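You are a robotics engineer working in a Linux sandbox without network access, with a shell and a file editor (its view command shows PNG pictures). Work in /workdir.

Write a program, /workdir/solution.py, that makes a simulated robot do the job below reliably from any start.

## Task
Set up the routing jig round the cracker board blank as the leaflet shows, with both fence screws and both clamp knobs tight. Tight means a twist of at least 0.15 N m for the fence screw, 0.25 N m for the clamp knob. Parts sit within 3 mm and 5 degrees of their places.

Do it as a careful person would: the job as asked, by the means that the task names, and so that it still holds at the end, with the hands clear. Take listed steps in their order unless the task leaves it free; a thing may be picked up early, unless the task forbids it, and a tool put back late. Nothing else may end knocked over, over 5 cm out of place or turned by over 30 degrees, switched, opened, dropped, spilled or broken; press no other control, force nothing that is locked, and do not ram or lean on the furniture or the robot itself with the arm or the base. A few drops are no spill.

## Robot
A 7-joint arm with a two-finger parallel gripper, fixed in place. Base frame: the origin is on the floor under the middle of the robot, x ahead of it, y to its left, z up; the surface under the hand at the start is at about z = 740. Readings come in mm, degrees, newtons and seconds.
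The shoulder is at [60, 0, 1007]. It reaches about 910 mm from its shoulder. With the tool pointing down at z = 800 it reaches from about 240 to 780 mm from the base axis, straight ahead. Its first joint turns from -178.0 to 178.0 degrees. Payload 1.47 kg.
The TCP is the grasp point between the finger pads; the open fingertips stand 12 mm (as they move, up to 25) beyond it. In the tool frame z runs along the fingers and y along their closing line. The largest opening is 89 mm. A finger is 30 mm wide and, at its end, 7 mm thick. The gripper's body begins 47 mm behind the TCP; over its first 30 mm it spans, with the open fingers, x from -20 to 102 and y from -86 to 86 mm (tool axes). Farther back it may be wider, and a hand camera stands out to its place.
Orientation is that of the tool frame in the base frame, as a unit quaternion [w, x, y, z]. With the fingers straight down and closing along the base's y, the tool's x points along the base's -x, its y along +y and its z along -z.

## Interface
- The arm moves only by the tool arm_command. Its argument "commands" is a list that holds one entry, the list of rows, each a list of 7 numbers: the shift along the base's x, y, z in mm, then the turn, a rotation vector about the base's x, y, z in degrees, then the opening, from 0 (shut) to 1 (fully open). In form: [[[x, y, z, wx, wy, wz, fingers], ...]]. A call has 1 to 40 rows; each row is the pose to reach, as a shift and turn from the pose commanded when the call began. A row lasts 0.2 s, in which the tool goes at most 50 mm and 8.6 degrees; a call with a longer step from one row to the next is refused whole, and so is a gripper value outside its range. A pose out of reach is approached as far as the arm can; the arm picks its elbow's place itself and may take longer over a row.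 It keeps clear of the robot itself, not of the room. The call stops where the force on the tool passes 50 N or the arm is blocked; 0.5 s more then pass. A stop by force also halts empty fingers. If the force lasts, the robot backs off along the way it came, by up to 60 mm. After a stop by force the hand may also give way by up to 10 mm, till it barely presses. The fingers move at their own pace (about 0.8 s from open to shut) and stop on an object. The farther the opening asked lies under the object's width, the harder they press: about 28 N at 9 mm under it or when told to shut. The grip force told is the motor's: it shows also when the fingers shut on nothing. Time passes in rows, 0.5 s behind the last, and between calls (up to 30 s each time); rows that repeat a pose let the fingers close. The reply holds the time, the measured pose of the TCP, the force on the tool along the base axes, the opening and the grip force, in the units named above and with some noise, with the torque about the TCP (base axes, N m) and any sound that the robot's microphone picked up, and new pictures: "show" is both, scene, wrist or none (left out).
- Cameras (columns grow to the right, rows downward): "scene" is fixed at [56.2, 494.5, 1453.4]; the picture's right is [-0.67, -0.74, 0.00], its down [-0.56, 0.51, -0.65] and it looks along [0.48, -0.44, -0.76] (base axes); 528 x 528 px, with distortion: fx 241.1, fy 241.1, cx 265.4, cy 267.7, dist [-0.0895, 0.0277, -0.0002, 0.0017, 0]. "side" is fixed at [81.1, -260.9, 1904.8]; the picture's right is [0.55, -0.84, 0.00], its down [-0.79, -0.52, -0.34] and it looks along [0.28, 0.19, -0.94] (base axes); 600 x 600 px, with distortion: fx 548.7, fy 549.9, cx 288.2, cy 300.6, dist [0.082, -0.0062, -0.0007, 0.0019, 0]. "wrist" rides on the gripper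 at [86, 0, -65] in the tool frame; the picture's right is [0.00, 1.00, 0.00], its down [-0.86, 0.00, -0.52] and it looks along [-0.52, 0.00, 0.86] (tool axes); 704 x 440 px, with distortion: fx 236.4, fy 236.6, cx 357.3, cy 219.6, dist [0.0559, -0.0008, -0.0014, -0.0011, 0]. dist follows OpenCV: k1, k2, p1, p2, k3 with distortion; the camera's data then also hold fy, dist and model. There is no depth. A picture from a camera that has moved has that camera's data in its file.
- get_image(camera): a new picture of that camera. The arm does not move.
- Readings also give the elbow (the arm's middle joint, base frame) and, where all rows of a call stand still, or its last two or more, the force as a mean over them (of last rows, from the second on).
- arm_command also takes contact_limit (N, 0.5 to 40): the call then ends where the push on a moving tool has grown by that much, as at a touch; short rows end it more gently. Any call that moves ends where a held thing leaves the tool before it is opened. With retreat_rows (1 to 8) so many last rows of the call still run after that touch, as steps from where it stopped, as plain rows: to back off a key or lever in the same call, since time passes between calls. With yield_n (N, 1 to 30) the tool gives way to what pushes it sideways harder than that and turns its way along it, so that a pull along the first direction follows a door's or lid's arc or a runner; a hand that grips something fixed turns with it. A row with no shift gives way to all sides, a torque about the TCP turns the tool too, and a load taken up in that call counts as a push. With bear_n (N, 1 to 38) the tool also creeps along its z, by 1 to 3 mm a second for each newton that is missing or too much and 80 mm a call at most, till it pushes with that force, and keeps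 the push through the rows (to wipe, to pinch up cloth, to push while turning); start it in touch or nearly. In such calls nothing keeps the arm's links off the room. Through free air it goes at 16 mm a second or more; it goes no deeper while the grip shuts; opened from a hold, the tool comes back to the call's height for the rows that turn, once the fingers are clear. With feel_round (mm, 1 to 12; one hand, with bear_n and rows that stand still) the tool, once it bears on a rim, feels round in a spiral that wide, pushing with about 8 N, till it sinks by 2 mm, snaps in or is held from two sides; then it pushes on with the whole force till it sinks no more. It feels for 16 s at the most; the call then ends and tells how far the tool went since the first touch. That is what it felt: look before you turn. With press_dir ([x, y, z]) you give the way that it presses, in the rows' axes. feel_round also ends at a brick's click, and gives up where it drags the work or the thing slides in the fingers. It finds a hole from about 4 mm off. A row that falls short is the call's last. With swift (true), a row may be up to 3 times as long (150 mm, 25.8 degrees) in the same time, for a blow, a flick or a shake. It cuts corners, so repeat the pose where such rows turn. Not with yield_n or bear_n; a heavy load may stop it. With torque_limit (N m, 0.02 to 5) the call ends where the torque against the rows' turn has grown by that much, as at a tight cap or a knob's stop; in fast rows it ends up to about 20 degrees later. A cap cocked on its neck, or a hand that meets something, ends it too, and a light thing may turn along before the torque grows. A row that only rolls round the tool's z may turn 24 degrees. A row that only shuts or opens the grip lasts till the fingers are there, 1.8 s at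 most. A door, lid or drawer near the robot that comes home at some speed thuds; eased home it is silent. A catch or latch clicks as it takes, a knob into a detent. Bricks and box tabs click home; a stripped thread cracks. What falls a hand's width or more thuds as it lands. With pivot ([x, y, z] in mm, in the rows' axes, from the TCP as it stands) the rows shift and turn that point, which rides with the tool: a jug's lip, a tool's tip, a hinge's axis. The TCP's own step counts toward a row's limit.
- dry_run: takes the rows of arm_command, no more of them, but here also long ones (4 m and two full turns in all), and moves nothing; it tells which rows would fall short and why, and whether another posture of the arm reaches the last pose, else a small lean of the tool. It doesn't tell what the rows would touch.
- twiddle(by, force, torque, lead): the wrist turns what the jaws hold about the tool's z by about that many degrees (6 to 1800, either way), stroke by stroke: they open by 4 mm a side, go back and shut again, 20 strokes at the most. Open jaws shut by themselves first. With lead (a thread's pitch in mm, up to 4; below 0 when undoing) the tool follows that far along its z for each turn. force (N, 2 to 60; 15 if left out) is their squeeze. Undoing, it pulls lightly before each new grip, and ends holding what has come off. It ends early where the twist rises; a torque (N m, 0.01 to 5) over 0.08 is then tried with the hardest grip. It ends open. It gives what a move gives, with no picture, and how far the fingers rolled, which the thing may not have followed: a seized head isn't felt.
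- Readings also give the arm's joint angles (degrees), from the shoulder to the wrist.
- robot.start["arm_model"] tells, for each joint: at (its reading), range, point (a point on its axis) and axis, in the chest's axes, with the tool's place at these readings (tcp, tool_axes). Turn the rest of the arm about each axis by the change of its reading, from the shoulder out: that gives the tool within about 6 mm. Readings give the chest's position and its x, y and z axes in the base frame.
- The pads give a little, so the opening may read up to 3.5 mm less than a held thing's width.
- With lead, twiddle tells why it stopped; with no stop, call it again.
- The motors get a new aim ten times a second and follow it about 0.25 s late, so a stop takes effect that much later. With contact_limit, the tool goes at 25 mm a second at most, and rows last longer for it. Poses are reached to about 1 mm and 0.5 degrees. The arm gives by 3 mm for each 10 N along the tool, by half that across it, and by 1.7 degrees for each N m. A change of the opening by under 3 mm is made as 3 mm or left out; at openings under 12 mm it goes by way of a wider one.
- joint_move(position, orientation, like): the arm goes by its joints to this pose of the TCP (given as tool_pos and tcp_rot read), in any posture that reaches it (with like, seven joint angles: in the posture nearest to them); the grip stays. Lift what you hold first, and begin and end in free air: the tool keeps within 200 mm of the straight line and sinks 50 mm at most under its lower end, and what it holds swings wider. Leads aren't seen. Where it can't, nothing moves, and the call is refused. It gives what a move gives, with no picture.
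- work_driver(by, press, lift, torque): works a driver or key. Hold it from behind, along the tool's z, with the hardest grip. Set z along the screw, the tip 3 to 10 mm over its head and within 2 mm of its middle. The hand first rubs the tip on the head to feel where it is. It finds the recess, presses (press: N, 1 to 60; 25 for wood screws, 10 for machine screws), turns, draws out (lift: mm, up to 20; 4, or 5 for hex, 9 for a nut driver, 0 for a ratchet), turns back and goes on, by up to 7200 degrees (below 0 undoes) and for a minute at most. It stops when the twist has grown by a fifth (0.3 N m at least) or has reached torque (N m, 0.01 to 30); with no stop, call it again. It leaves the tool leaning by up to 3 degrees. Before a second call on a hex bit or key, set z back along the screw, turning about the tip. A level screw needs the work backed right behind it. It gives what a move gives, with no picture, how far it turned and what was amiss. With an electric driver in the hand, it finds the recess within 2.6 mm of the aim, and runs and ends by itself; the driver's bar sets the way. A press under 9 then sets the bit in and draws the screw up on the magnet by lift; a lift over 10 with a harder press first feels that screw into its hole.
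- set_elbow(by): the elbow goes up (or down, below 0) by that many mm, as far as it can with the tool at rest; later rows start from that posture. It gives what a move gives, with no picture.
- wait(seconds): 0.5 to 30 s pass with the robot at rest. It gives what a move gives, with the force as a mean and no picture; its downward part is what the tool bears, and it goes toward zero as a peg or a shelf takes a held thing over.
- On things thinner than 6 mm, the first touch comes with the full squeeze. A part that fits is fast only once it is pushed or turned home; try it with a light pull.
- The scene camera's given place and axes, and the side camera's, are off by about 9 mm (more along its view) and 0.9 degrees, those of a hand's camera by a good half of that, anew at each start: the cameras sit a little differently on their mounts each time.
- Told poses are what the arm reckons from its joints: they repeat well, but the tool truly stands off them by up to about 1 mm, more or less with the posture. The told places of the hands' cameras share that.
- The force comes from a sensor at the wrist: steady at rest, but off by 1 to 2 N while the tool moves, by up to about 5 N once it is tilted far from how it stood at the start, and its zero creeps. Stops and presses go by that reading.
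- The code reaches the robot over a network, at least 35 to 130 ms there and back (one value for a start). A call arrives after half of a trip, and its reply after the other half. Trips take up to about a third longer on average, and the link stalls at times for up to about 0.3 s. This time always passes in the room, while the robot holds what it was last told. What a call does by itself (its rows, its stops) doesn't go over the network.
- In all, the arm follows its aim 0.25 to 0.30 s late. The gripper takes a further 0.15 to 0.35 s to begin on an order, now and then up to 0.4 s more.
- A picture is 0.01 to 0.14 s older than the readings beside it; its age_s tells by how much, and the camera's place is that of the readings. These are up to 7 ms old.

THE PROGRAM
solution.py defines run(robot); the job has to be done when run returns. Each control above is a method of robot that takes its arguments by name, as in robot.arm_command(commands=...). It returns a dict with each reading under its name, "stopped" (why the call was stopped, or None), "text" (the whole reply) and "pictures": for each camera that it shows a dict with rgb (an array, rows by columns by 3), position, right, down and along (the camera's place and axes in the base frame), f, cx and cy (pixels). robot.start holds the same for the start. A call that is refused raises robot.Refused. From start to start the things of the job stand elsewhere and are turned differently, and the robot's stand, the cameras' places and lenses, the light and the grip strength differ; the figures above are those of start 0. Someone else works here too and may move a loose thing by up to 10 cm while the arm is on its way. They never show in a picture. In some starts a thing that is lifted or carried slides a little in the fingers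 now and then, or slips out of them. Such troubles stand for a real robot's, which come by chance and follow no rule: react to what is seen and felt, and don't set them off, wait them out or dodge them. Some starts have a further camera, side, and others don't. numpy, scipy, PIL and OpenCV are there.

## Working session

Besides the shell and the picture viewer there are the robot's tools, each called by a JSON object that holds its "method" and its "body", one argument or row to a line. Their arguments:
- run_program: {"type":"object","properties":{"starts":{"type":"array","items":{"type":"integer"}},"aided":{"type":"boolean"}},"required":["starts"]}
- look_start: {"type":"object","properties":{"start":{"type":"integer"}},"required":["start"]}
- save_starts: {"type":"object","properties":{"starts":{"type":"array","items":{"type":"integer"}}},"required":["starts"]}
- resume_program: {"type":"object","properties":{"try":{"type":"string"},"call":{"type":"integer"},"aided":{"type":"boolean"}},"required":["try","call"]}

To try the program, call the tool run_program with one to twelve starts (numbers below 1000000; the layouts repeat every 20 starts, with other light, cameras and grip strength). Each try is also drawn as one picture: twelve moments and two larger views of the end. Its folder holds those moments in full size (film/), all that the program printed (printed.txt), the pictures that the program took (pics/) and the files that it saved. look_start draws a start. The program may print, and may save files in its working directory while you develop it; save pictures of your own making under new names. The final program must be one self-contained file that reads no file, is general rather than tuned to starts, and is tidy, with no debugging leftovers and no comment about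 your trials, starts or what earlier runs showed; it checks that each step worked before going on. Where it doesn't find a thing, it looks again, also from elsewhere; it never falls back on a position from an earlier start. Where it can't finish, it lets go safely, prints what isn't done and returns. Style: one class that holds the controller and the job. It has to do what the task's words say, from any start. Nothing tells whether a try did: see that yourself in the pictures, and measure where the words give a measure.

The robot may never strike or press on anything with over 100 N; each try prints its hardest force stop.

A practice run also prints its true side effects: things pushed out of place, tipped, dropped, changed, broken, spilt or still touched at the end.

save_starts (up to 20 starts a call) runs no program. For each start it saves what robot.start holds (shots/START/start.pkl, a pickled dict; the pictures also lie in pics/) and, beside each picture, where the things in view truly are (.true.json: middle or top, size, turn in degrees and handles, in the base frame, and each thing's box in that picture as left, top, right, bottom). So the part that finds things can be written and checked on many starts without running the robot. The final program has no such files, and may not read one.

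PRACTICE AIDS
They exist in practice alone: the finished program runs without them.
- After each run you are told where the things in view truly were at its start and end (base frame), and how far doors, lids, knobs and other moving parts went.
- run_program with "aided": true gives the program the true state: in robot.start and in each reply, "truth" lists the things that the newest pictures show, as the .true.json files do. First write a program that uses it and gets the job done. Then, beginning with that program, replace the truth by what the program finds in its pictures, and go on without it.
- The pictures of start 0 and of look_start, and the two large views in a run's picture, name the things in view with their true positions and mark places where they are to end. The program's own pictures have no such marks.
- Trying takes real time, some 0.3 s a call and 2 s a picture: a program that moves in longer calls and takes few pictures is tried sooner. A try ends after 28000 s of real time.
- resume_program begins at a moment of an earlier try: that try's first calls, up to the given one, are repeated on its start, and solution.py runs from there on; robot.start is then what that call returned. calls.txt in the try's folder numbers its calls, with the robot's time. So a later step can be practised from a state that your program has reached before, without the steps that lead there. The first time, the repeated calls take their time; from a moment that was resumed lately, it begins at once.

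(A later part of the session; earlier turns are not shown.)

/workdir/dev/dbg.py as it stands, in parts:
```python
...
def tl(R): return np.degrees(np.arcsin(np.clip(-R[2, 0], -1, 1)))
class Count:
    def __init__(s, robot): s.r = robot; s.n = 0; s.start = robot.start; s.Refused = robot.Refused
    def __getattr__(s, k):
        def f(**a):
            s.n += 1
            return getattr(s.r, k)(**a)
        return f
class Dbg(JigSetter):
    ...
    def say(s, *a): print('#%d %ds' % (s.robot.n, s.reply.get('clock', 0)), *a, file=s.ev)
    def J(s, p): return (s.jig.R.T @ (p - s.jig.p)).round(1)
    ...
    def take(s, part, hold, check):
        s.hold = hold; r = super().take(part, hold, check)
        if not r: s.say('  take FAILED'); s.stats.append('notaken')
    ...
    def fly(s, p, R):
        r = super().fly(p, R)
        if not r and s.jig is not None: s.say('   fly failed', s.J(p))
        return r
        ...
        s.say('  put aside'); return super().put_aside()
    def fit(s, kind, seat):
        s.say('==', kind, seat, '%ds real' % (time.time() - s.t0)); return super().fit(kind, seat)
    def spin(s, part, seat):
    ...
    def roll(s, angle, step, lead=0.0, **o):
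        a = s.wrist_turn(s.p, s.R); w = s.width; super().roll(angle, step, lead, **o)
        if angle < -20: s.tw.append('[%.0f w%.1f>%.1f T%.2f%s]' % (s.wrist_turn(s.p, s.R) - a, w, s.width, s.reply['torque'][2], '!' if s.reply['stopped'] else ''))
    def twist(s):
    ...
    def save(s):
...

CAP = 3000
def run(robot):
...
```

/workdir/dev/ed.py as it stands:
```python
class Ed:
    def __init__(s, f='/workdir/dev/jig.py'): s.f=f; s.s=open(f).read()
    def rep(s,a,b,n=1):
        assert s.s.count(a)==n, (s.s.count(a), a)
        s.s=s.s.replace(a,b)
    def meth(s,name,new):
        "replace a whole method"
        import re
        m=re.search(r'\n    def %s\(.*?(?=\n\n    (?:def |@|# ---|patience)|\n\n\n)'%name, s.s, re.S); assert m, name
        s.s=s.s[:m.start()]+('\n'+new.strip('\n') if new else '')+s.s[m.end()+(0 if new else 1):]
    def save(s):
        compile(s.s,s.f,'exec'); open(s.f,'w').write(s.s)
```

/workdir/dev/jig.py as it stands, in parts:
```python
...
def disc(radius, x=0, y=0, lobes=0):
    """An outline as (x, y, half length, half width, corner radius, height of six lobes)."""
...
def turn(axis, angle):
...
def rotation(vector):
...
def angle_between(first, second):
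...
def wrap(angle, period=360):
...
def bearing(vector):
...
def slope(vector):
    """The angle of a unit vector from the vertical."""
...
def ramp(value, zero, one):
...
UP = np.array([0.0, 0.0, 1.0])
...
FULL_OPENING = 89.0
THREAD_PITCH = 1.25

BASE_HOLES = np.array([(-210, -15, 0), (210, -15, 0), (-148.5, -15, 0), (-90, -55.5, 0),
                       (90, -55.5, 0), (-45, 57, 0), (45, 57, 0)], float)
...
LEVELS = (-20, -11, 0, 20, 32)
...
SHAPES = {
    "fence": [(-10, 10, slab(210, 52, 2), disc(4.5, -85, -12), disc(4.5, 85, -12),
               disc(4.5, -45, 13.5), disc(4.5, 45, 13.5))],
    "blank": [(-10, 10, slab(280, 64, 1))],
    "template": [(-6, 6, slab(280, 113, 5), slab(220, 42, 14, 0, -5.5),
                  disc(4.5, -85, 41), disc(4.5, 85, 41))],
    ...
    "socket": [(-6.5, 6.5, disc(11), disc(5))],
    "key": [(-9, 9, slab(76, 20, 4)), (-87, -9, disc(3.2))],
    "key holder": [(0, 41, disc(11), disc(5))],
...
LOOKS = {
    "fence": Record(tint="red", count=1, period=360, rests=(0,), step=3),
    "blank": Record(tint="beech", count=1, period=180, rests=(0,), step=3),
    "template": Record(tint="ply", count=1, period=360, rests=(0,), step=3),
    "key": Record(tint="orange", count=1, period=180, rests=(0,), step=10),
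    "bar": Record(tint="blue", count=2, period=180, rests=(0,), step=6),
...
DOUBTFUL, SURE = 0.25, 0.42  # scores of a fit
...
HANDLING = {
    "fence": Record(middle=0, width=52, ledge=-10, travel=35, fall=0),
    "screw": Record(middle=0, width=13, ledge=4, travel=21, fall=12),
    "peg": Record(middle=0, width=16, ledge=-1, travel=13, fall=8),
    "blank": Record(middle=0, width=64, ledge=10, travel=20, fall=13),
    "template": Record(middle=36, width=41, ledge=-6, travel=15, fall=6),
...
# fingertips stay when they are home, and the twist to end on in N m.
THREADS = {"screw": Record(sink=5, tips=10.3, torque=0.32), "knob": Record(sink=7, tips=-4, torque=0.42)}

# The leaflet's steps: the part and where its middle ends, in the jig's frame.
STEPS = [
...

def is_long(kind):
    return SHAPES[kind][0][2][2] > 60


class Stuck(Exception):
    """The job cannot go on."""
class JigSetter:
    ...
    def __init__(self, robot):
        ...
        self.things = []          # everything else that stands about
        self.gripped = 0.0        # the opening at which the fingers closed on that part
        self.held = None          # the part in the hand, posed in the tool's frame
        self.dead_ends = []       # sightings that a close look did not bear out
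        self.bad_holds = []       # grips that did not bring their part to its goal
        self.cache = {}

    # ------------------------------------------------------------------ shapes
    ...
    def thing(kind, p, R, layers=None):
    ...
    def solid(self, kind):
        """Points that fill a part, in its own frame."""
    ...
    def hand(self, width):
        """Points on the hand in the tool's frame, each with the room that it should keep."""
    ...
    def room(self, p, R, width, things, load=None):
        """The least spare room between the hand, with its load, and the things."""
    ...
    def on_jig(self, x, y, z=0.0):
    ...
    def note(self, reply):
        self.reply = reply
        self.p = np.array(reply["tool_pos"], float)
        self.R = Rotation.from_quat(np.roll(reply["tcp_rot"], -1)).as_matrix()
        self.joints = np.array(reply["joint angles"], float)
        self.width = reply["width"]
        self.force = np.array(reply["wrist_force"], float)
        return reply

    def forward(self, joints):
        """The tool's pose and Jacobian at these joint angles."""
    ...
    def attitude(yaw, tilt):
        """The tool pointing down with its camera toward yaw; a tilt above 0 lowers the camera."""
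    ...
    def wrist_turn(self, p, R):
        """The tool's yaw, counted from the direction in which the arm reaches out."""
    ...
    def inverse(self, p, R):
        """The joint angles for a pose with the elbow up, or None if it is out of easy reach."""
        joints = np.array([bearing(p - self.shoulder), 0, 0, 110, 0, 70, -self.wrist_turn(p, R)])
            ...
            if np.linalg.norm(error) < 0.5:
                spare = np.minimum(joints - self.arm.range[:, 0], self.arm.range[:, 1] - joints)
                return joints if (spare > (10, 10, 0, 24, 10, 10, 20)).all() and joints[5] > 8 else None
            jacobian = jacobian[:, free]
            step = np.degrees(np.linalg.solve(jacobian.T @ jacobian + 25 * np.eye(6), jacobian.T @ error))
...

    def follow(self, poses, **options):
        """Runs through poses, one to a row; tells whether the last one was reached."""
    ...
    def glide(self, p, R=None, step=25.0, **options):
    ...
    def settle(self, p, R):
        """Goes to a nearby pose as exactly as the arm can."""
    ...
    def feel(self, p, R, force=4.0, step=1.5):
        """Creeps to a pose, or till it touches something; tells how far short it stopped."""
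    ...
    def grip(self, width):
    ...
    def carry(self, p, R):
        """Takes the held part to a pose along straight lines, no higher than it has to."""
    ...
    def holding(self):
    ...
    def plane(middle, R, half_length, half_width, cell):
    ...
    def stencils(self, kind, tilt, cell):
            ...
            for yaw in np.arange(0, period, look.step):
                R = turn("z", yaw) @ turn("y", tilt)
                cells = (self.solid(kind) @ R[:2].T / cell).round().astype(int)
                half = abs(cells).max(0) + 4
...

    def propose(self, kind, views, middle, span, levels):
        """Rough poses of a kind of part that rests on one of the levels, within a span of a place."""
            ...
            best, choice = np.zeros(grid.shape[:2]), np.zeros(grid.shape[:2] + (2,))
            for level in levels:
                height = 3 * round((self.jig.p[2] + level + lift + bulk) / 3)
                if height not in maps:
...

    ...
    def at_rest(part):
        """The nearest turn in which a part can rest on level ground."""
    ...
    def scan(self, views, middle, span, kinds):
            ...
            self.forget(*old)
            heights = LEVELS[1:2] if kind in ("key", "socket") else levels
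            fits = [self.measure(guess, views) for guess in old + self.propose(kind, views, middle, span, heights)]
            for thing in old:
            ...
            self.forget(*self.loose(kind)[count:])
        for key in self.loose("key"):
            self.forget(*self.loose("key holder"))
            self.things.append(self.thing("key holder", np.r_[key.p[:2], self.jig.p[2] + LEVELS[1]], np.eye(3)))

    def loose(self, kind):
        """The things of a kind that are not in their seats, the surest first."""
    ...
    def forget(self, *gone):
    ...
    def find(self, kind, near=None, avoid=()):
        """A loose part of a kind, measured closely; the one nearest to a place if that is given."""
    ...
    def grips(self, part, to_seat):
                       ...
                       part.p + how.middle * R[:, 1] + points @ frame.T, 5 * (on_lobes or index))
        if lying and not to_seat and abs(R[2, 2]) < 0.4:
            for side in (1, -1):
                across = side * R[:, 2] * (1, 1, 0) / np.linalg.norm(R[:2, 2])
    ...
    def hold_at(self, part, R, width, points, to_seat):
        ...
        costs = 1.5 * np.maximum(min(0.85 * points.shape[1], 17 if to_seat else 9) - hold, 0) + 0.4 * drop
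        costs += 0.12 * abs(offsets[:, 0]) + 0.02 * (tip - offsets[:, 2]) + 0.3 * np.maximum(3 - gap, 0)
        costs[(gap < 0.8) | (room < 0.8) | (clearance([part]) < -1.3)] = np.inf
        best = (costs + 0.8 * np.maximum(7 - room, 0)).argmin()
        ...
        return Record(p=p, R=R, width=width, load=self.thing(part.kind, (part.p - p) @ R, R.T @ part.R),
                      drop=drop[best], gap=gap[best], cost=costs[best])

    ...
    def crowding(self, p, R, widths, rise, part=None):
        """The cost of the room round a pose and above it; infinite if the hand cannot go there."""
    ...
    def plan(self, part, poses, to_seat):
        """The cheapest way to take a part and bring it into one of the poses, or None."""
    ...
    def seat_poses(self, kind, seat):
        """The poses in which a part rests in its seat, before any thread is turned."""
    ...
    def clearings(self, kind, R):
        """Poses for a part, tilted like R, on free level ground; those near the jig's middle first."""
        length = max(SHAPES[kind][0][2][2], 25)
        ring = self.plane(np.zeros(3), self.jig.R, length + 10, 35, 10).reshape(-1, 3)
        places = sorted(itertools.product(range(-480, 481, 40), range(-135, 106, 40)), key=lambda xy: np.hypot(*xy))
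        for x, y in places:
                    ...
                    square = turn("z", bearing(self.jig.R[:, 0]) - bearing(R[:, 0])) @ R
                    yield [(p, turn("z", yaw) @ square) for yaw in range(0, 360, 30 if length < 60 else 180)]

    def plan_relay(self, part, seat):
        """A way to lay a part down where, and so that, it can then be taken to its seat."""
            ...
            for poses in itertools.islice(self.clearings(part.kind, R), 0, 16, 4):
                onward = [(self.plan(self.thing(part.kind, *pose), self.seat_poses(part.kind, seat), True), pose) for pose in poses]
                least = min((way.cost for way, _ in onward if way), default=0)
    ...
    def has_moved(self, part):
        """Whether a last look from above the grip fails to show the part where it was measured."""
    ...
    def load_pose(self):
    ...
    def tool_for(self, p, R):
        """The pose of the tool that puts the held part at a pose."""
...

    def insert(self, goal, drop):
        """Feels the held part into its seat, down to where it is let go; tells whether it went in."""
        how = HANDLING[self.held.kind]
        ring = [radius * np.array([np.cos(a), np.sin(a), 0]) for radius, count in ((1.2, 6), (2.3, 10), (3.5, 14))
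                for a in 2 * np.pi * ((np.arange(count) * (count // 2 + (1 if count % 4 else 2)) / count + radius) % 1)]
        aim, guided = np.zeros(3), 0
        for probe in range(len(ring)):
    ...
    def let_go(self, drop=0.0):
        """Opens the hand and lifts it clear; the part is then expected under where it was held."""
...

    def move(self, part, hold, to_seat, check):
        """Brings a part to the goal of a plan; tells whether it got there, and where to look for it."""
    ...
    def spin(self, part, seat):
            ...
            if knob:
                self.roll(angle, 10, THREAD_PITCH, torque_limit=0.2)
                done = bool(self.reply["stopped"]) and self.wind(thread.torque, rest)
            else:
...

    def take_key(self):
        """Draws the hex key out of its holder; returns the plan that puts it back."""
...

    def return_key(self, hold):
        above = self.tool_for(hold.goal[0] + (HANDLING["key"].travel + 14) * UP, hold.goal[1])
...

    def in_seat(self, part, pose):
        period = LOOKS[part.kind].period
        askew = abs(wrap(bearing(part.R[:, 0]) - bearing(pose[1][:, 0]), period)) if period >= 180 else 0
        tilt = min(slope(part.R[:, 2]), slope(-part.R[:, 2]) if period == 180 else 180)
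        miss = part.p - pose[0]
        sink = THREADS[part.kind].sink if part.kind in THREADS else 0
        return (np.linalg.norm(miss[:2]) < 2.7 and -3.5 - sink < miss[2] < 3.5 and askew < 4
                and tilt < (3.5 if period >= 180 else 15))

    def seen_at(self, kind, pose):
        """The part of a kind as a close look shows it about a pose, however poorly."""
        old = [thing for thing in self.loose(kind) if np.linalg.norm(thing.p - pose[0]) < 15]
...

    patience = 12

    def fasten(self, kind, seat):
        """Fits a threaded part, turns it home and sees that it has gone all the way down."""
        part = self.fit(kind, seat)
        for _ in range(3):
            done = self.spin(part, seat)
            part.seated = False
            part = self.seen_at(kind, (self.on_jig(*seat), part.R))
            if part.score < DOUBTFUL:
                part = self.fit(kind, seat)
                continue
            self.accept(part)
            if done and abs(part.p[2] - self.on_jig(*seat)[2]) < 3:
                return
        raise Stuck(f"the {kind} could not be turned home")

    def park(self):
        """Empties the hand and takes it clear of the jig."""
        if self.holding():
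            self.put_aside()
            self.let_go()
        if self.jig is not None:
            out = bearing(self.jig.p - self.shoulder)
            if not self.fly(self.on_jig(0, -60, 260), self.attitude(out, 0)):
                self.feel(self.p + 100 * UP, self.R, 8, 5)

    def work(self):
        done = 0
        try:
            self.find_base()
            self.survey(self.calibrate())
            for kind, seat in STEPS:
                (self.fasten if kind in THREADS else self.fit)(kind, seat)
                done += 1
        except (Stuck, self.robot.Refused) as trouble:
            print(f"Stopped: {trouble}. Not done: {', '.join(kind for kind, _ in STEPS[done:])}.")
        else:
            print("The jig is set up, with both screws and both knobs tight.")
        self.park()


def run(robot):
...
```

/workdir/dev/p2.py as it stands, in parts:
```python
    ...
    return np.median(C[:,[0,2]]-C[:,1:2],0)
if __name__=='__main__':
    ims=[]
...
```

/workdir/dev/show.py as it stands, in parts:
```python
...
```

```bash
cd /workdir && for r in runs/022_start{0,6,5,15,18,2,11} runs/018_start{0,42,43}; do echo $r $(tail -1 $r/ev.txt | cut -c1-300); done; grep -h -B4 -A5 "LOST" runs/022_start{15,18,2,11}/ev.txt | cut -c1-200 | grep -v END | head -60; sed -n 1,40p runs/022_start0/ev.txt | cut -c1-230
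```

```text
runs/022_start0 #489 951s END 1792s real fe 3 sc> notaken sc> notaken sc> sc 3 T 12
runs/022_start6 #487 868s END 1571s real fe 3 sc 3 T 3
runs/022_start5 #1018 1820s END 2887s real fe 3 pe 4 pe 3 pe 3 bl moved notaken bl 3 te 5 po 3 po 5 ba 4 ba 5 ba 6 kn 3 T kn 3 T
runs/022_start15 #932 1717s END 2923s real fe 3 pe 3 pe 3 pe 3 bl moved notaken bl 3 te 3 po LOST po 3 po 3 ba 4 ba 5 kn 4 T kn 3 T
runs/022_start18 #892 1609s END 2643s real fe 3 pe 3 pe 3 pe 4 bl moved notaken bl 3 te 3 po 3 po 3 ba 5 ba 5 kn 3 T kn 3 T
runs/022_start2 #1195 2147s END 2946s real fe 3 pe 3 pe 3 pe 3 bl moved notaken bl 3 te> te> te> notaken te> STUCK po 3 po 3 ba 3 ba 5 ba LOST ba 3 STUCK ba 4 ba 4 ba 4 ba 4 STUCK kn 6 T STUCK
runs/022_start11 #863 1750s END 2355s real fe 3 noplan pe 4 noplan pe moved notaken pe 3 noplan noplan noplan noplan STUCK bl moved notaken bl 3 te 4 po 3 po 3 ba 4 ba 5 STUCK STUCK
runs/018_start0 #2194 3394s END 4444s real fe 3 sc> notaken sc> sc 8 T sc> sc NOTIN sc NOTIN sc NOTIN sc NOTIN sc NOTIN sc> sc NOTIN noplan sc notaken noplan noplan
runs/018_start42 #308 932s END 1259s real fe 3 sc> sc 3 NOTTIGHT noplan noplan noplan noplan noplan noplan noplan noplan noplan noplan noplan noplan
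runs/018_start43 #2605 3710s END 4635s real fe 3 sc> sc 3 sc> sc NOTIN sc NOTIN sc NOTIN sc NOTIN sc NOTIN sc NOTIN sc NOTIN sc 28
#342 637s  SEAT cost 1.4 tilt -0 wr 2 open 38/22 load [-0.   0.  28.4] drop 0.0 gap 20.0 -> tilt -0 wr 66 
#356 663s   gripped 21.6 off [-0.1  0.2  0.5] F [-0.3  0.2  0.2]
#358 667s    STOP stopped in row 4: the held thing left the tool; the commanded pose is now the measured one [-0.4  0.3 -0.3]
#358 667s   carry FAILED [ 279.9 -103.4  128.9] [-210.   -15.    64.9] 0.0
#358 667s   LOST post [ 279.9 -103.4  128.9]
#366 684s   scan 9 [ 279.9 -103.4    0. ] (200, 200) post:0.58,0.57
#373 700s  inspect 10 post 0.59 [ 336.  -110.8   11.5] t0 y-14.3 err [-0.6 -0.2 -0.3] t0
#373 700s  SEAT cost 1.7 tilt -0 wr -19 open 38/22 load [ 0.   0.  28.4] drop 0.0 gap 20.0 -> tilt 0 wr -84 
#386 725s   gripped 21.6 off [-0.1 -0.4  0.5] F [-0.3  0.2  0.1]
#408 762s   insert True [0.7 0.2 8.4][-0 0 0] [0.7 0.2 8.4][0 0 0] [1 0.3 0.3][0 -0 3]
--
#827 1511s  seen_at 12 knob 0.65 [176.1 -15.   67. ] t0 y59.7 err [-0.7 -0.3 -0.7] t0 miss [ 0.1  0.  -1. ]
#901 1672s    STOP stopped in row 13: the torque grew by the amount asked; the commanded pose is now the measured one [-0.7  3.1  1.4]
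#926 1704s   spin True -0.01 [-246 w38.9>38.9 T0.00] 0.00 [-300 w38.9>38.9 T0.03] -0.01 [-300 w38.9>38.9 T-0.01] -0.01 [-300 w38.9>38.9 T0.01] -0.01 [-301 w38.9>38.9 T0.02] -0.01 [-300 w38.9>38.9 T0.0
#931 1714s  seen_at 13 knob 0.35 [177.2 -16.2  59.6] t5 y70.6 err [-1.9 -1.4 -1.1] t0 miss [ 1.2 -1.2 -1.4]
--
#616 1126s  inspect 17 bar 0.68 [-176.5  -15.    37.4] t4 y0.3 err [-0.2  0.6 -0.8] t5
#616 1126s  SEAT cost 1.7 tilt -0 wr 76 open 44/28 load [ 0.   0.  16.5] drop 0.0 gap 20.0 -> tilt 4 wr 76 
#629 1145s   gripped 28.0 off [-0.4 -0.2 -0.9] F [0.  0.1 0.9]
#630 1148s    STOP stopped in row 9: the held thing left the tool; the commanded pose is now the measured one [0.  0.1 0.6]
#630 1148s   LOST bar [-176.7  -14.6   93.3]
#638 1161s   scan 18 [-176.6  -14.6    0. ] (200, 200) bar:0.74,0.45
#645 1173s  inspect 19 bar 0.70 [-176.9  -15.3   36.6] t5 y-0.1 err [-0.6  0.7 -1.6] t5
#645 1173s  SEAT cost 2.6 tilt -0 wr -104 open 44/28 load [-0.  -0.  16.5] drop 0.0 gap 20.0 -> tilt -5 wr -104 
#658 1195s   gripped 28.0 off [-0.4 -0.1 -0.4] F [-0.7 -1.5  0.8]
#665 1205s   gauge 4 shift [ 0.2 -0.3  0.7] turn [0.1 0.4 0.1] err [-0.6  0.2 -1.8] t1 j3 0
--
#1192 2133s    fly failed [483.  101.6 154.7]
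#1192 2133s    fly failed [471.2 111.6 154.7]
#1194 2136s   scan 31 [-0. 30.  0.] (600, 270) knob:0.57
#1194 2136s STUCK no loose knob was found
#45 55s    fly failed [ 233.6 -146.   228.4]
#59 91s   scan 0 [-0. 10.  0.] (600, 250) fence:0.81 blank:0.73 template:0.65 key:0.49 bar:0.77,0.75 knob:0.84,0.82 post:0.66,0.60 peg:0.77,0.75,0.64 screw:0.75,0.65 socket:0.83,0.83,0.83,0.82,0.78,0.66,0.55
#59 91s == fence (0, 43.5, 10) 501s real
#66 107s  inspect 1 fence 0.82 [-356.  -111.1   -1.6] t0 y-12.7 err [-0.  -0.3 -1.8] t0
#66 107s  SEAT cost 3.4 tilt -0 wr 26 open 68/52 load [-0.  -0.  13.9] drop 0.0 gap 0.9 -> tilt -0 wr 89 
#80 131s   gripped 52.0 off [ 0.3  0.2 -0.3] F [ 0.1 -0.1  3.4]
#84 140s   gauge 0 shift [0.3 0.6 0.6] turn [-0.1  0.3  0. ] err [ 0.4 -0.4 -1.5] t0 j3 -18
#97 162s   insert True [0.2 0.1 31.1][0 -0 -0] [0.2 0.1 31.1][0 -0 -0] [0.5 0.1 -0.1][0 1 0]
#104 176s  seen_at 0 fence 0.91 [-0.3 43.8 10.2] t0 y0.0 err [-0.1 -0.9 -1. ] t0 miss [-0.3  0.3  0.2]
#104 176s == screw (45, 57, 11) 586s real
#112 191s  inspect 2 screw 0.83 [483.   71.2  -5.4] t83 y-93.6 err [ 0.4 -0.3 -0.6] t83
#112 191s  RELAY cost 22.4 tilt 20 wr 71 open 14/7 load [ 2.1  0.  24.9] drop 0.0 gap 1.4 -> tilt 20 wr 88 [ -0.  -55.    5.6]
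#112 191s    fly failed [480.2  77.1  53.4]
#112 191s   take FAILED
#119 215s  inspect 3 screw 0.85 [482.9  71.3  -5.4] t83 y-28.6 err [ 0.6 -0.2 -0.6] t83
#119 215s  RELAY cost 26.4 tilt 20 wr 71 open 14/7 load [ 2.1 -0.  24.9] drop 0.0 gap 1.3 -> tilt 20 wr 83 [ -0.  -55.    5.6]
#136 249s    STOP stopped in row 2: the held thing left the tool; the commanded pose is now the measured one [0.3 0.7 0.8]
#136 249s   gripped 0.0 off [ 1.2 -0.3  4.5] F [0.3 0.7 0.8]
#138 253s   take FAILED
#146 267s  inspect 4 screw 0.84 [490.9  76.1  -5.4] t83 y-81.2 err [ 0.3 -0.2 -0.6] t83
#146 267s  RELAY cost 31.4 tilt 30 wr 81 open 14/7 load [ 8.3 -0.  23.3] drop 0.0 gap 1.0 -> tilt 30 wr 87 [ -0.  -55.    5.6]
#164 302s   gripped 5.9 off [-0.3 -0.1  1.2] F [0.7 0.2 2.3]
#179 333s  inspect 5 screw 0.72 [  0.1 -54.2   5.6] t83 y48.5 err [-0.1 -0.4 -0.6] t83
#179 333s  SEAT cost 16.5 tilt 20 wr -91 open 29/13 load [-7.6 -0.  28.6] drop 10.1 gap 1.3 -> tilt -63 wr -79 
#197 360s   gripped 12.8 off [-0.6 -0.1  0.3] F [0.  0.1 0.1]
#220 394s   insert True [0 -0.3 16.5][0 0 -0] [0 -0.3 16.5][0 0 0] [0.4 0.4 9.5][0 0 0]
#227 410s  seen_at 1 screw 0.60 [43.5 57.7 15.9] t5 y16.3 err [ 0.8  1.2 -1.3] t0 miss [-1.5  0.7 -0.1]
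#288 520s   spin True -0.01 [-292 w12.8>12.8 T-0.02] -0.01 [-300 w13.1>12.8 T0.03] -0.02 [-300 w13.1>12.8 T-0.04] -0.01 [-301 w13.1>12.8 T0.00] -0.02 [-301 w12.8>13.1 T-0.03] -0.02 [-300 w13.1>13.1 T0.02]
#293 530s  seen_at 2 screw 0.50 [44.3 57.3 11.3] t3 y16.0 err [ 0.4  0.5 -0.9] t0 miss [-0.7  0.3  0.3]
#300 543s  inspect 6 key 0.54 [474.9  34.5  72.6] t3 y0.1 err [-0.3 -0.2 34.4] t0
#314 571s   gripped 20.0 off [0.5 0.4 0.2] F [-0.1  0.7  0. ]
#315 574s key key 0.00 [475.1  34.9 130.9] t0 y0.1 err [ 0.1 -0.3 92.7] t0 tilt -0.16162118264519754 [-0. -0. 16.]
#324 588s over key 0.00 [ 44.7  56.7 121.2] t0 y134.9 err [-0.2  0.1 45. ] t0
#325 611s    STOP the twist has grown [ 0.   0.3 -0.3]
#325 611s WD turned: 4.0 | stopped: the twist has grown
#325 611s wd tip [-0.2  0.3  2.2] yaw -50 lean 0.3 F [ 0.7 -1.1 -0.7] T [-0.04, -0.01, -0.02] the twist has grown
#326 613s wd tip [0.  0.3 2.2] yaw -50 lean 0.3 F [ 0.7 -0.8 -0.7] T [-0.06, 0.01, -0.02] 
#327 614s centre [0. 0.] None key 0.00 [ 44.4  57.2 117.2] t0 y85.4 err [ 0.4  0.3 45. ] t0
#331 620s trial 0 [1.5 0.5]
#333 623s   touch tip [2.3 0.3 2.1] yaw 25 lean 0.3 F [-1.1  0.9 -0.3] T [0.09, 0.18, -0.03] 
```

```bash
cd /workdir/dev && python - <<'EOF'
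from ed import Ed
e=Ed()
# ---- constants
e.rep('THREAD_PITCH = 1.25\n','THREAD_PITCH = 1.25\nKEY_LENGTH = 87.0  # from the middle of the hex key\'s handle to its tip\n')
e.rep('(-87, -9, disc(3.2))','(-KEY_LENGTH, -9, disc(3.2))')
e.rep('"key": Record(tint="orange", count=1, period=180, rests=(0,), step=10)','"key": Record(tint="orange", count=1, period=180, rests=(0, 94), step=10)')
e.rep('THREADS = {"screw": Record(sink=5, tips=10.3, torque=0.32), "knob": Record(sink=7, tips=-4, torque=0.42)}',
      'THREADS = {"screw": Record(sink=5, tips=10.3, torque=0.26), "knob": Record(sink=7, tips=-4, torque=0.39)}')
a=e.s.index("# The leaflet's steps"); b=e.s.index('def is_long')
e.s=e.s[:a]+'''# The leaflet's steps: the kind of part and where the middle of each ends, in the jig's frame.
STEPS = [
    ("fence", [(0, 43.5, 10)]),
    ("screw", [(45, 57, 11), (-45, 57, 11)]),
    ("peg", [(-148.5, -15, 1), (-90, -55.5, 1), (90, -55.5, 1)]),
    ("blank", [(0, -15, 10)]),
    ("template", [(0, -9.5, 26)]),
    ("post", [(-210, -15, 9.5), (210, -15, 9.5)]),
    ("bar", [(-176, -15, 40), (176, -15, 40)]),
    ("knob", [(-176, -15, 61), (176, -15, 61)]),
]


'''+e.s[b:]
e.rep('''        self.gripped = 0.0        # the opening at which the fingers closed on that part
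        self.held = None          # the part in the hand, posed in the tool's frame
''','''        self.held = None          # the part in the hand, posed in the tool's frame
        self.gripped = 0.0        # the opening at which the fingers closed on that part
''')
e.rep('''        self.cache = {}
''','''        self.key_aim = np.zeros(3)  # the offset at which the hex key last found a recess
        self.dice = np.random.default_rng(0)
        self.cache = {}
''')
# ---- arm
e.rep('''                spare = np.minimum(joints - self.arm.range[:, 0], self.arm.range[:, 1] - joints)
                return joints if (spare > (10, 10, 0, 24, 10, 10, 20)).all() and joints[5] > 8 else None
''','''                low = self.arm.range[:, 0] + (10, 10, 0, 24, 10, 103, 20)
                high = self.arm.range[:, 1] - (10, 10, 0, 9, 10, 10, 20)
                return joints if ((low < joints) & (joints < high)).all() else None
''')
e.meth('fly','''
    def overhead(self):
        """A pose high over the jig."""
        return self.on_jig(0, -60, 260), self.attitude(bearing(self.jig.p - self.shoulder), 0)

    def fly(self, p, R):
        """Goes to a pose by the joints, round or over what is in the way; tells whether it did."""
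        if self.inverse(p, R) is None:
            return False
        things = self.things + self.floors
        need = min(12.0, self.room(self.p, self.R, self.width, things, self.held) - 2,
                   self.room(p, R, self.width, things, self.held) - 2)

        def lifted(at, axes, lift):
            inward = (self.shoulder - at) * (1, 1, 0)
            inward *= ramp(np.linalg.norm(inward), 420, 600) / 700
            return [(at + lift * (UP + inward), axes)] if lift else []

        def free(first, last):
            shares = np.linspace(0, 1, int(abs(last - first).max() / 3) + 2)
            poses = (self.forward(first + f * (last - first))[:2] for f in shares)
            return all(self.room(*pose, self.width, things, self.held) >= need for pose in poses)

        refusals = 0
        detours = [[]] if self.jig is None else [[], [self.overhead()]]
        lifts = (0, 0), (60, 0), (0, 60), (60, 60), (130, 130), (0, 130), (220, 220)
        for detour, (leave, arrive) in itertools.product(detours, lifts):
            poses = lifted(self.p, self.R, leave) + detour + lifted(p, R, arrive) + [(p, R)]
            postures = [self.inverse(*pose) for pose in poses]
            if any(joints is None for joints in postures) or not all(map(free, [self.joints] + postures, postures)):
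                continue
            try:
                for (at, axes), joints in zip(poses, postures):
                    quaternion = np.roll(Rotation.from_matrix(axes).as_quat(), 1)
                    self.note(self.robot.joint_move(position=at.tolist(), orientation=quaternion.tolist(),
                                                    like=joints.tolist()))
                    if self.reply["stopped"]:
                        return False
                return True
            except self.robot.Refused:
                refusals += 1
                if refusals > 3:
                    break
        return False
''')
# ---- perception
e.rep('R = turn("z", yaw) @ turn("y", tilt)\n                cells','R = turn("z", yaw) @ turn("x" if kind == "key" else "y", tilt)\n                cells')
e.rep('''            for level in levels:
                height''','''            for level in LEVELS[1:2] if kind in ("key", "socket") and tilt == 0 else levels:
                height''')
e.rep('''            heights = LEVELS[1:2] if kind in ("key", "socket") else levels
''','')
e.rep('self.propose(kind, views, middle, span, heights)','self.propose(kind, views, middle, span, levels)')
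e.rep('''        for key in self.loose("key"):
            self.forget(*self.loose("key holder"))
            self.things.append(self.thing("key holder", np.r_[key.p[:2], self.jig.p[2] + LEVELS[1]], np.eye(3)))
''','''        board = self.jig.p[2] + LEVELS[1]
        for key in self.loose("key"):
            if slope(key.R[:, 2]) < 15 and abs(key.p[2] - KEY_LENGTH - board) < 8:
                self.forget(*self.loose("key holder"))
                self.things.append(self.thing("key holder", np.r_[key.p[:2], board], self.at_rest(key)))
''')
# ---- planner
e.rep('''        if lying and not to_seat and abs(R[2, 2]) < 0.4:
''','''        if part.kind == "key" and abs(R[2, 2]) < 0.5 and abs(R[2, 0]) < 0.2:
            points = np.array([[(0, y, z) for z in np.arange(-8.5, 9)] for y in (-6, 0, 6)])
            for side in (1, -1):
                yield side * R[:, 0], 2 * layers[0][2][2], part.p + points @ R.T, 0
        if lying and not to_seat and abs(R[2, 2]) < 0.4:
''')
e.rep('''        costs += 0.12 * abs(offsets[:, 0]) + 0.02 * (tip - offsets[:, 2]) + 0.3 * np.maximum(3 - gap, 0)
''','''        costs += 0.12 * abs(offsets[:, 0]) + 0.3 * np.maximum(3 - gap, 0)
        costs += 0.02 * abs(tip - offsets[:, 2] - (14 if part.kind == "key" else -3))
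''')
e.rep('drop=drop[best], gap=gap[best], cost=costs[best])','drop=drop[best], gap=gap[best], spare=np.clip(hold[best] - 4, 1.2, 3.5), cost=costs[best])')
e.rep('''        length = max(SHAPES[kind][0][2][2], 25)
        ring = self.plane(np.zeros(3), self.jig.R, length + 10, 35, 10).reshape(-1, 3)
''','''        extent = abs(self.solid(kind)).max(0)
        halves = extent[:2] if is_long(kind) else np.full(2, max(extent.max(), 25))
        ring = self.plane(np.zeros(3), self.jig.R, *(halves + 10), 10).reshape(-1, 3)
''')
e.rep('range(0, 360, 30 if length < 60 else 180)]','range(0, 360, 180 if is_long(kind) else 30)]')
e.rep('def plan_relay(self, part, seat):','def plan_relay(self, part, seats):')
e.rep('''onward = [(self.plan(self.thing(part.kind, *pose), self.seat_poses(part.kind, seat), True), pose) for pose in poses]''','''onward = [(self.plan(self.thing(part.kind, *pose), seats, True), pose) for pose in poses]''')
# ---- handling
e.meth('take','''
    def lower_onto(self, hold):
        """Lowers the open fingers round a part, just clear of the ground; tells whether they got there."""
        self.feel(hold.p + 5 * UP, hold.R, 4, 4)
        if self.p[2] > hold.p[2] + 7:
            return False
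        self.settle(hold.p + 4 * UP, hold.R)
        for force in (3, 5):
            self.feel(hold.p - (hold.gap + 1.5 if hold.gap < 2.2 else 0) * UP, hold.R, force, 0.7)
            if self.p[2] < hold.p[2] + 1.2:
                if self.reply["stopped"]:
                    self.settle(np.r_[hold.p[:2], self.p[2] + min(hold.gap, 1.5)], hold.R)
                return True
        return self.p[2] < hold.p[2] + hold.spare

    def take(self, part, hold, check):
        """Grips a part and lifts it; tells whether it is in the hand."""
        above = hold.p + hold.rise * UP
        if not self.fly(above, hold.R):
            return False
        self.grip(hold.opening)
        self.settle(above, hold.R)
        if check and self.has_moved(part):
            return False
        if self.lower_onto(hold):
            astray = ((hold.p - self.p) * (1, 1, 0)) @ hold.R * (1, 0, 1)
            self.grip(0)
            if -4.5 < self.width - hold.width < 3 or abs(self.width - HANDLING[part.kind].width + 1.5) < 3:
                self.forget(part)
                self.held, self.gripped = self.thing(part.kind, hold.load.p + astray, hold.load.R), self.width
                if part.kind == "template" and not self.loose("spacers"):
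                    self.things.append(self.thing("spacers", part.p, part.R))
            else:
                self.grip(hold.opening)
        self.feel(self.p + hold.rise * UP, hold.R, 25, 5)
        return self.held is not None
''')
e.rep('''    def insert(self, goal, drop):''','''    def rings(self, *sizes):
        """Level offsets to try: for each radius and count a ring of them, visited criss-cross."""
        offsets = []
        for radius, count in sizes:
            shares = np.argsort(np.argsort(np.arange(count) * 0.382 % 1)) / count + self.dice.random()
            offsets += [turn("z", 360 * share) @ (radius, 0, 0) for share in shares]
        return offsets

    def insert(self, goal, drop):''')
a=e.s.index("        ring = [radius * np.array"); b=e.s.index('        aim, guided = np.zeros(3), 0')
e.s=e.s[:a]+'        ring = self.rings((1.2, 6), (2.3, 10), (3.5, 14))\n'+e.s[b:]
e.meth('move','''
    def deliver(self, hold, to_seat):
        """Brings the held part to the goal of a plan; tells whether it got there, and where to look for it."""
        kind = self.held.kind
        if to_seat:
            above = self.tool_for(hold.goal[0] + (HANDLING[kind].travel + 14) * UP, hold.goal[1])
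            done = self.holding() and self.carry(*above) and any(
                self.holding() and self.insert(hold.goal, hold.drop) for _ in range(3 if kind == "key" else 1))
        else:
            done = self.holding() and self.put_down(hold.goal)
        if not done and self.holding():
            self.put_aside()
        if not self.holding():
            return False, self.recover(kind)
        return done, self.let_go(hold.drop * done).p
''')
# ---- threads
e.meth('wind','''
    def wind(self, torque, rest, step, **options):
        """Turns on in small steps till the twist has twice been read; tells whether it has."""
        reached = 0
        for _ in range(30):
            twist = self.twist() - rest
            reached += twist >= torque
            if reached == 2 or self.wrist_turn(self.p, self.R) < -165:
                break
            if twist < torque:
                self.roll(-step if twist < 0.4 * torque else -step / 2, step, **options)
        return reached == 2
''')
e.rep('''self.roll(angle, 10, THREAD_PITCH, torque_limit=0.2)
                done = bool(self.reply["stopped"]) and self.wind(thread.torque, rest)''','''self.roll(angle, 10, THREAD_PITCH, torque_limit=0.2)
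                done = bool(self.reply["stopped"]) and self.wind(thread.torque, rest, 4)''')
e.meth('take_key','''
    def key_arc(self, middle):
        """Turns of the held key, clockwise by tens, through which the hand can swing it at a place."""
        straight = turn("z", -self.wrist_turn(*self.tool_for(middle, np.eye(3))))
        arcs = [[]]
        for angle in range(100, -141, -10):
            R = turn("z", angle) @ straight
            if self.crowding(*self.tool_for(middle, R), (self.width, self.width), 25) == 0:
                arcs[-1].append(R)
            else:
                arcs.append([])
        return max(arcs, key=len)

    def drive(self, seat):
        """Feels the held hex key into a screw and turns it tight; tells whether it is tight."""
        middle = self.on_jig(*seat) + (SHAPES["screw"][0][1] + KEY_LENGTH) * UP
        arc = self.key_arc(middle)
        if len(arc) < 11 or not (self.holding() and self.carry(*self.tool_for(middle + 20 * UP, arc[0]))):
            return False
        ring = [np.zeros(3)] + self.rings((1.6, 6), (3.0, 10), (1.0, 4), (2.3, 8), (4.2, 14))
        centre, height, tight = self.key_aim, middle[2] + 15, False
        for _ in range(len(ring) + 10):
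            if tight or not (ring and self.holding()):
                break
            p, R = self.tool_for(np.r_[(middle + centre + ring[0])[:2], height], arc[0])
            self.settle(p, R)
            rest = self.twist()
            self.feel(p - (height - middle[2] + 14) * UP, R, 2.5, 0.8)
            touch, key = self.p[2], self.load_pose()
            about_tip = {"pivot": (key.p - KEY_LENGTH * key.R[:, 2] - self.p).tolist()}
            pressing = {"bear_n": 4.5, "press_dir": [0, 0, -1], **about_tip}
            self.roll(-72, 4, torque_limit=0.14, **pressing)
            if self.reply["stopped"] or self.p[2] < touch - 2.6:
                self.key_aim = centre + ring[0]
                if not self.reply["stopped"] and len(arc) > 13:
                    self.roll(-10 * (len(arc) - 13), 4, torque_limit=0.14, **pressing)
                if self.reply["stopped"]:
                    self.follow([(self.p, self.R)] * 7, bear_n=6, press_dir=[0, 0, -1])
                    tight = self.wind(THREADS["screw"].torque, rest, 2, **about_tip)
                    self.roll(3, 3, **about_tip)
            else:
                ring.pop(0)
            self.feel(self.p + 9 * UP, self.R, 18, 2.5)
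            height = self.load_pose().p[2]
        self.feel(self.p + 12 * UP, self.R, 18, 4)
        return tight
''')
e.meth('return_key','')
e.meth('in_seat','''
    def in_seat(self, part, pose):
        period, miss = LOOKS[part.kind].period, part.p - pose[0]
        slack = 3 if part.kind == "key" else 1
        sink = THREADS[part.kind].sink if part.kind in THREADS else 0
        askew = max(abs(wrap(bearing(part.R[:, 0]) - bearing(pose[1][:, 0]), period)),
                    abs(slope(part.R[:, 0]) - 90)) if period >= 180 else 0
        tilt = min(slope(part.R[:, 2]), slope(-part.R[:, 2]) if period == 180 else 180)
        return (np.linalg.norm(miss[:2]) < 2.7 * slack and -3.5 * slack - sink < miss[2] < 3.5 * slack
                and askew < 4 * slack and tilt < (4 if is_long(part.kind) else 15))
''')
e.meth('accept','''
    def accept(self, part, pose):
        """Books a part as seated at a pose; a round one keeps the turn in which it was seen."""
        self.forget(*(thing for thing in self.loose(part.kind) if np.linalg.norm(thing.p - part.p) < 15))
        R = pose[1] if LOOKS[part.kind].period >= 180 else turn("z", bearing(part.R[:, 0]))
        part = self.thing(part.kind, pose[0], R)
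        part.seated = True
        self.things.append(part)
        return part
''')
e.meth('fit','''
    def fit(self, kind, poses):
        """Puts a part into its seat, in one of the poses, and sees it there."""
        near, avoid, last = None, [], None
        for _ in range(12):
            part = self.find(kind, near, avoid)
            if self.in_seat(part, poses[0]):
                return self.accept(part, poses[0])
            hold = self.plan(part, poses, True)
            to_seat = hold is not None
            hold = hold or self.plan_relay(part, poses)
            if hold is None:
                avoid.append(part.p)
                continue
            unmoved = last is not None and np.linalg.norm(part.p - last) < 3
            last = part.p
            done, near = self.deliver(hold, to_seat) if self.take(part, hold, not unmoved) else (False, part.p)
            if not done:
                self.bad_holds.append(hold)
            elif to_seat:
                part = self.seen_at(kind, hold.goal)
                if part.score > 0.33 and self.in_seat(part, hold.goal):
                    return self.accept(part, hold.goal)
        raise Stuck(f"the {kind} did not go into its place")
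''')
e.rep('''    patience = 12

''','')
e.meth('fasten','''
    def fasten(self, kind, seat):
        """Fits a threaded part, turns it home and sees that it has gone all the way down."""
        poses, home = self.seat_poses(kind, seat), self.on_jig(*seat)
        part = self.fit(kind, poses)
        for _ in range(3):
            done = self.spin(part, seat)
            part.seated = False
            seen = self.seen_at(kind, (home, part.R))
            if seen.score < DOUBTFUL:
                part = self.fit(kind, poses)
            elif done and abs(seen.p[2] - home[2]) < 3:
                self.accept(seen, (home, seen.R))
                return
            else:
                part = self.accept(seen, poses[0])
        raise Stuck(f"the {kind} could not be turned home")

    def tighten(self, seats):
        """Tightens the screws in these seats with the hex key, and sees it back in its holder."""
        for attempt in range(8):
            key = self.find("key")
            if not self.loose("key holder"):
                raise Stuck("the hex key's holder was not found")
            holder = self.loose("key holder")[0]
            homes = [(holder.p + KEY_LENGTH * UP, turn("z", spin) @ holder.R) for spin in (0, 180)]
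            if not self.in_seat(key, homes[0]):
                key = self.fit("key", homes)
                key.seated, key.score = False, SURE
            elif not seats:
                return
            else:
                key.p, key.R = homes[0]
                hold = self.plan(key, homes[:1], True)
                if hold and self.take(key, hold, attempt < 2):
                    self.key_aim = np.zeros(3)
                    seats = [seat for seat in seats if not self.drive(seat)]
                    self.deliver(hold, True)
                if hold:
                    self.bad_holds.append(hold)
        raise Stuck("the screws could not be tightened with the hex key")
''')
e.meth('park','''
    def park(self):
        """Empties the hand and takes it clear of the jig."""
        if self.holding():
            self.put_aside()
            self.let_go()
        if self.jig is not None and not self.fly(*self.overhead()):
            self.feel(self.p + 100 * UP, self.R, 8, 5)
''')
e.rep('''            for kind, seat in STEPS:
                (self.fasten if kind in THREADS else self.fit)(kind, seat)
                done += 1
''','''            for kind, seats in STEPS:
                self.do_step(kind, seats)
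                done += 1
''')
e.rep('''    def work(self):''','''    def do_step(self, kind, seats):
        for seat in seats:
            if kind in THREADS:
                self.fasten(kind, seat)
            else:
                self.fit(kind, self.seat_poses(kind, seat))
        if kind == "screw":
            self.tighten(seats)

    def work(self):''')
e.save()

d=Ed('/workdir/dev/dbg.py')
a=d.s.index('    def move(s'); b=d.s.index('    def plan_relay')
d.s=d.s[:a]+'''    def deliver(s, h, to_seat):
        s.stats.append(s.held.kind[:2] + ('' if to_seat else '>'))
        return super().deliver(h, to_seat)
    def drive(s, seat):
        s.tw = []; s.driving = s.on_jig(*seat) + 17 * UP; s.say('  drive', seat, 'arc', len(s.key_arc(s.driving + 87 * UP)), 'tilt %.0f' % tl(s.R))
        r = super().drive(seat); s.driving = None; s.say('  drive', r, ' '.join(s.tw)); s.stats.append('D' if r else 'NODRIVE'); return r
    driving = None
    def tipat(s):
        k = s.load_pose(); return str(s.jig.R.T @ (k.p - 87 * k.R[:, 2] - s.driving)).replace('  ', ' ').replace('[ ', '[')
'''+d.s[b:]
d.rep('''        s.hold = hold; r =''','''        h = hold; ax = h.goal[1] @ h.load.R.T
        s.say('  take cost %.1f tilt %.0f wr %.0f open %.0f/%.0f load %s drop %.1f gap %.1f -> tilt %.0f wr %.0f %s' % (h.cost, tl(h.R), s.wrist_turn(h.p, h.R), h.opening, h.width, h.load.p, h.drop, h.gap, tl(ax), s.wrist_turn(h.goal[0], ax), s.J(h.goal[0]).round()))
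        s.hold = hold; r =''')
d.rep('''    def fit(s, kind, seat):
        s.say('==', kind, seat, '%ds real' % (time.time() - s.t0)); return super().fit(kind, seat)''','''    def fit(s, kind, poses):
        s.say('==', kind, s.J(poses[0][0]), '%ds real' % (time.time() - s.t0)); return super().fit(kind, poses)''')
d.rep('''w = s.width; super().roll(angle, step, lead, **o)
        if angle < -20:''','''w = s.width; t = s.driving is not None and s.tipat(); super().roll(angle, step, lead, **o)
        if angle < -9 and t: s.tw.append('%s>%s%.0f%s' % (t, s.tipat(), s.wrist_turn(s.p, s.R) - a, '!' if s.reply['stopped'] else ''))
        elif angle < -20:''')
d.rep('''        if not r and s.jig is not None: s.say('   fly failed', s.J(p))''','''        if not r and s.jig is not None and s.inverse(p, R) is not None: s.say('   fly failed', s.J(s.p), s.J(p), 'tilt %.0f wr %.0f' % (tl(R), s.wrist_turn(p, R)), s.robot.refused); s.robot.refused = []''')
d.rep('''            return getattr(s.r, k)(**a)''','''            try: return getattr(s.r, k)(**a)
            except s.Refused as e:
                s.refused.append(str(e)[:70]); raise''')
d.rep('s.Refused = robot.Refused','s.Refused = robot.Refused; s.refused = []')
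d.rep("CAP = 3000","CAP = 5400")
d.save()
EOF
sed -n '/    def spin/,/    def key_arc/p' jig.py | head -40; python -c "import jig"
```

```text
    def spin(self, part, seat):
        """Turns a screw down, or a knob tight, with the fingers; tells whether that went as it should."""
        thread, how, knob = THREADS[part.kind], HANDLING[part.kind], part.kind == "knob"
        home, opening = self.on_jig(*seat), how.width + (18 if knob else 11)
        p = home + (thread.tips + self.tip(how.width)) * UP
        out = bearing(home - self.shoulder)
        R = self.attitude(out + 120 + wrap(bearing(part.R[:, 0]) + 30 - out, 60), 0)
        if not self.fly(p + 40 * UP, R):
            return False
        self.grip(opening)
        self.settle(p + 28 * UP, R)
        done = False
        for stroke in range((12 if knob else 6) if self.feel(p, R, 4, 2) < 2.5 else 0):
            if stroke:
                self.grip(opening)
                self.roll((155 - self.wrist_turn(self.p, self.R)) // 60 * 60, 23)
            self.settle(p, self.attitude(bearing(self.R[:, 1]) + 90, 0))
            rest = self.twist()
            self.grip(0)
            if not -4 < self.width - how.width < 7:
                break
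            angle = -150 - self.wrist_turn(self.p, self.R)
            if knob:
                self.roll(angle, 10, THREAD_PITCH, torque_limit=0.2)
                done = bool(self.reply["stopped"]) and self.wind(thread.torque, rest, 4)
            else:
                self.roll(angle, 20)
                done = stroke == 5
            if done:
                break
        self.grip(opening)
        self.feel(self.p + 40 * UP, self.R, 12, 5)
        return done

    def key_arc(self, middle):
```

```bash
cd /workdir/dev && python - <<'EOF'
from ed import Ed
e=Ed()
a=e.s.index('            if self.reply["stopped"] or self.p[2] < touch - 2.6:'); b=e.s.index('            self.feel(self.p + 9 * UP, self.R, 18, 2.5)')
e.s=e.s[:a]+'''            sunk = self.p[2] < touch - 2.6
            if sunk and not self.reply["stopped"] and len(arc) > 13:
                self.roll(-10 * (len(arc) - 13), 4, torque_limit=0.14, **pressing)
            if self.reply["stopped"]:
                self.follow([(self.p, self.R)] * 7, bear_n=6, press_dir=[0, 0, -1])
                tight = self.wind(THREADS["screw"].torque, rest, 2, **about_tip)
                self.roll(3, 3, **about_tip)
            self.key_aim = centre + (ring[0] if sunk else ring.pop(0))
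'''+e.s[b:]
e.save()
EOF
cat > mock.py <<'EOF'
"kinematic dry run of the whole job on a logged scene (no contacts, no pictures)"
import sys, os, time
from show import *
exec(open('/workdir/dev/dbg.py').read().split('CAP =')[0]); CAP=1e9
os.chdir('/tmp')
class Mock:
    class Refused(Exception): pass
    def __init__(m,start): m.start=start
    def rep(m,stopped=None):
        s=m.s; j=s.inverse(m.p,m.R)
        if j is None: s.say('   out of easy reach',s.J(m.p))
        return {'tool_pos':m.p,'tcp_rot':np.roll(Rotation.from_matrix(m.R).as_quat(),1),'joint angles':s.joints if j is None else j,'width':m.w,'wrist_force':[0,0,0.],'torque':[0,0,m.T],'stopped':stopped,'text':''}
    def arm_command(m,commands,**o):
        import json; json.dumps([commands,o]); rows=np.array(commands[0]); assert 1<=len(rows)<=40,len(rows)
        d=np.diff(np.vstack([np.zeros(7),rows]),axis=0); assert np.linalg.norm(d[:,:3],axis=1).max()<=50
        Rs=[np.eye(3)]+[rotation(r[3:6]) for r in rows]; a=max(angle_between(x,y) for x,y in zip(Rs,Rs[1:]))
        assert a<=8.6 or (a<=24 and abs(m.R[2,2])>0.999),a
        r=rows[-1]; m.p=m.p+r[:3]; m.R=rotation(r[3:6])@m.R
        m.w=max(r[6]*89,m.obj) if r[6]==0 else r[6]*89
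        if r[6]>0: m.T=0
        if 'torque_limit' in o: m.T+=0.5; return m.rep('torque')
        if r[5]>0.5: m.T=0
        return m.rep()
    def joint_move(m,position,orientation,like):
        m.p=np.array(position); m.R=Rotation.from_quat(np.roll(orientation,-1)).as_matrix(); return m.rep()
class M(Dbg):
    def find(s,kind,near=None,avoid=()):
        L=[t for t in s.loose(kind) if not any(np.linalg.norm(t.p-p)<12 for p in avoid)]
        if not L: raise Stuck('none '+kind)
        t=min(L,key=lambda t:np.linalg.norm(t.p-(s.jig.p if near is None else near))); s.say(' find',s.d(t)); return t
    def has_moved(s,p): return False
    def take(s,part,hold,check): s.robot.r.obj=hold.width; return super().take(part,hold,check)
    def spin(s,part,seat): s.robot.r.obj=HANDLING[part.kind].width; return super().spin(part,seat)
    def put_down(s,goal):
        r=super().put_down(goal); s.glide(*s.tool_for(*goal)); return r
    def seen_at(s,kind,pose):
        t=s.thing(kind,*pose); t.score=0.8; return t
def scene(run):
    s0,V,D=load(run); r=Mock(D['start']); s=M(r); r.s=s
    s.jig=s0.jig; s.mount=s0.mount; s.things,s.floors=pickle.loads(D['scans'][1][4])
    r.p,r.R=s.overhead(); r.w=0; r.obj=0; r.T=0; s.note(r.rep()); return s
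if __name__=='__main__':
  for run in sys.argv[1:]:
    s=scene(run); t=time.time()
    for kind,seats in STEPS:
        try: s.do_step(kind,seats)
        except Stuck as e: s.stats.append('STUCK:'+str(e))
    s.park(); print(run,'%ds'%(time.time()-t),' '.join(s.stats)); os.system('grep -E "drive|reach|failed|FAILED" ev.txt | cut -c1-150 | head -12')
EOF
python mock.py 022_start2 022_start11 022_start5 022_start15
```

```text
#171 0s   drive (45, 57, 11) arc 25 tilt -0
#182 0s   drive True 0.00 [0.  0. -14.]>[0.  0. -14.]-72! 0.50 0.50
#182 0s   drive (-45, 57, 11) arc 25 tilt -0
#193 0s   drive True 0.00 [0.  0. -14.]>[0.  0. -14.]-72! 0.50 0.50
#187 0s   drive (45, 57, 11) arc 14 tilt -30
#191 0s    out of easy reach [ 42.3  52.4 110.3]
#198 0s   drive True 0.00 [0.  0. -14.]>[2.5 -5.8 -14. ]-72! 0.50 0.50
#198 0s   drive (-45, 57, 11) arc 13 tilt -30
#209 0s   drive True 0.00 [0.  0. -14.]>[2.4 -5.8 -14. ]-72! 0.50 0.50
022_start2 53s fe 3 sc> sc 3 T noplan STUCK:none screw pe 3 pe 3 pe 3 bl 3 te 3 po 3 po 3 ba 3 ba 3 kn 3 T kn 3 T
022_start11 84s fe 3 sc> sc 3 T sc 3 T ke 3 D D ke 3 noplan pe 3 noplan pe 3 noplan STUCK:none peg bl 3 te 3 po 3 po 3 ba 3 ba 3 kn 3 T kn 3 T
022_start5 25s fe 3 sc 3 T STUCK:none screw pe 3 pe 3 pe 3 bl 3 te 3 po 3 po 3 ba 3 ba 3 kn 3 T kn 3 T
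022_start15 54s fe 3 sc> sc 3 T sc> sc 3 T ke 3 D D ke 3 pe 3 pe 3 pe 3 bl 3 te 3 po> po 3 po 3 ba 3 ba 3 kn 3 T kn 3 T
```

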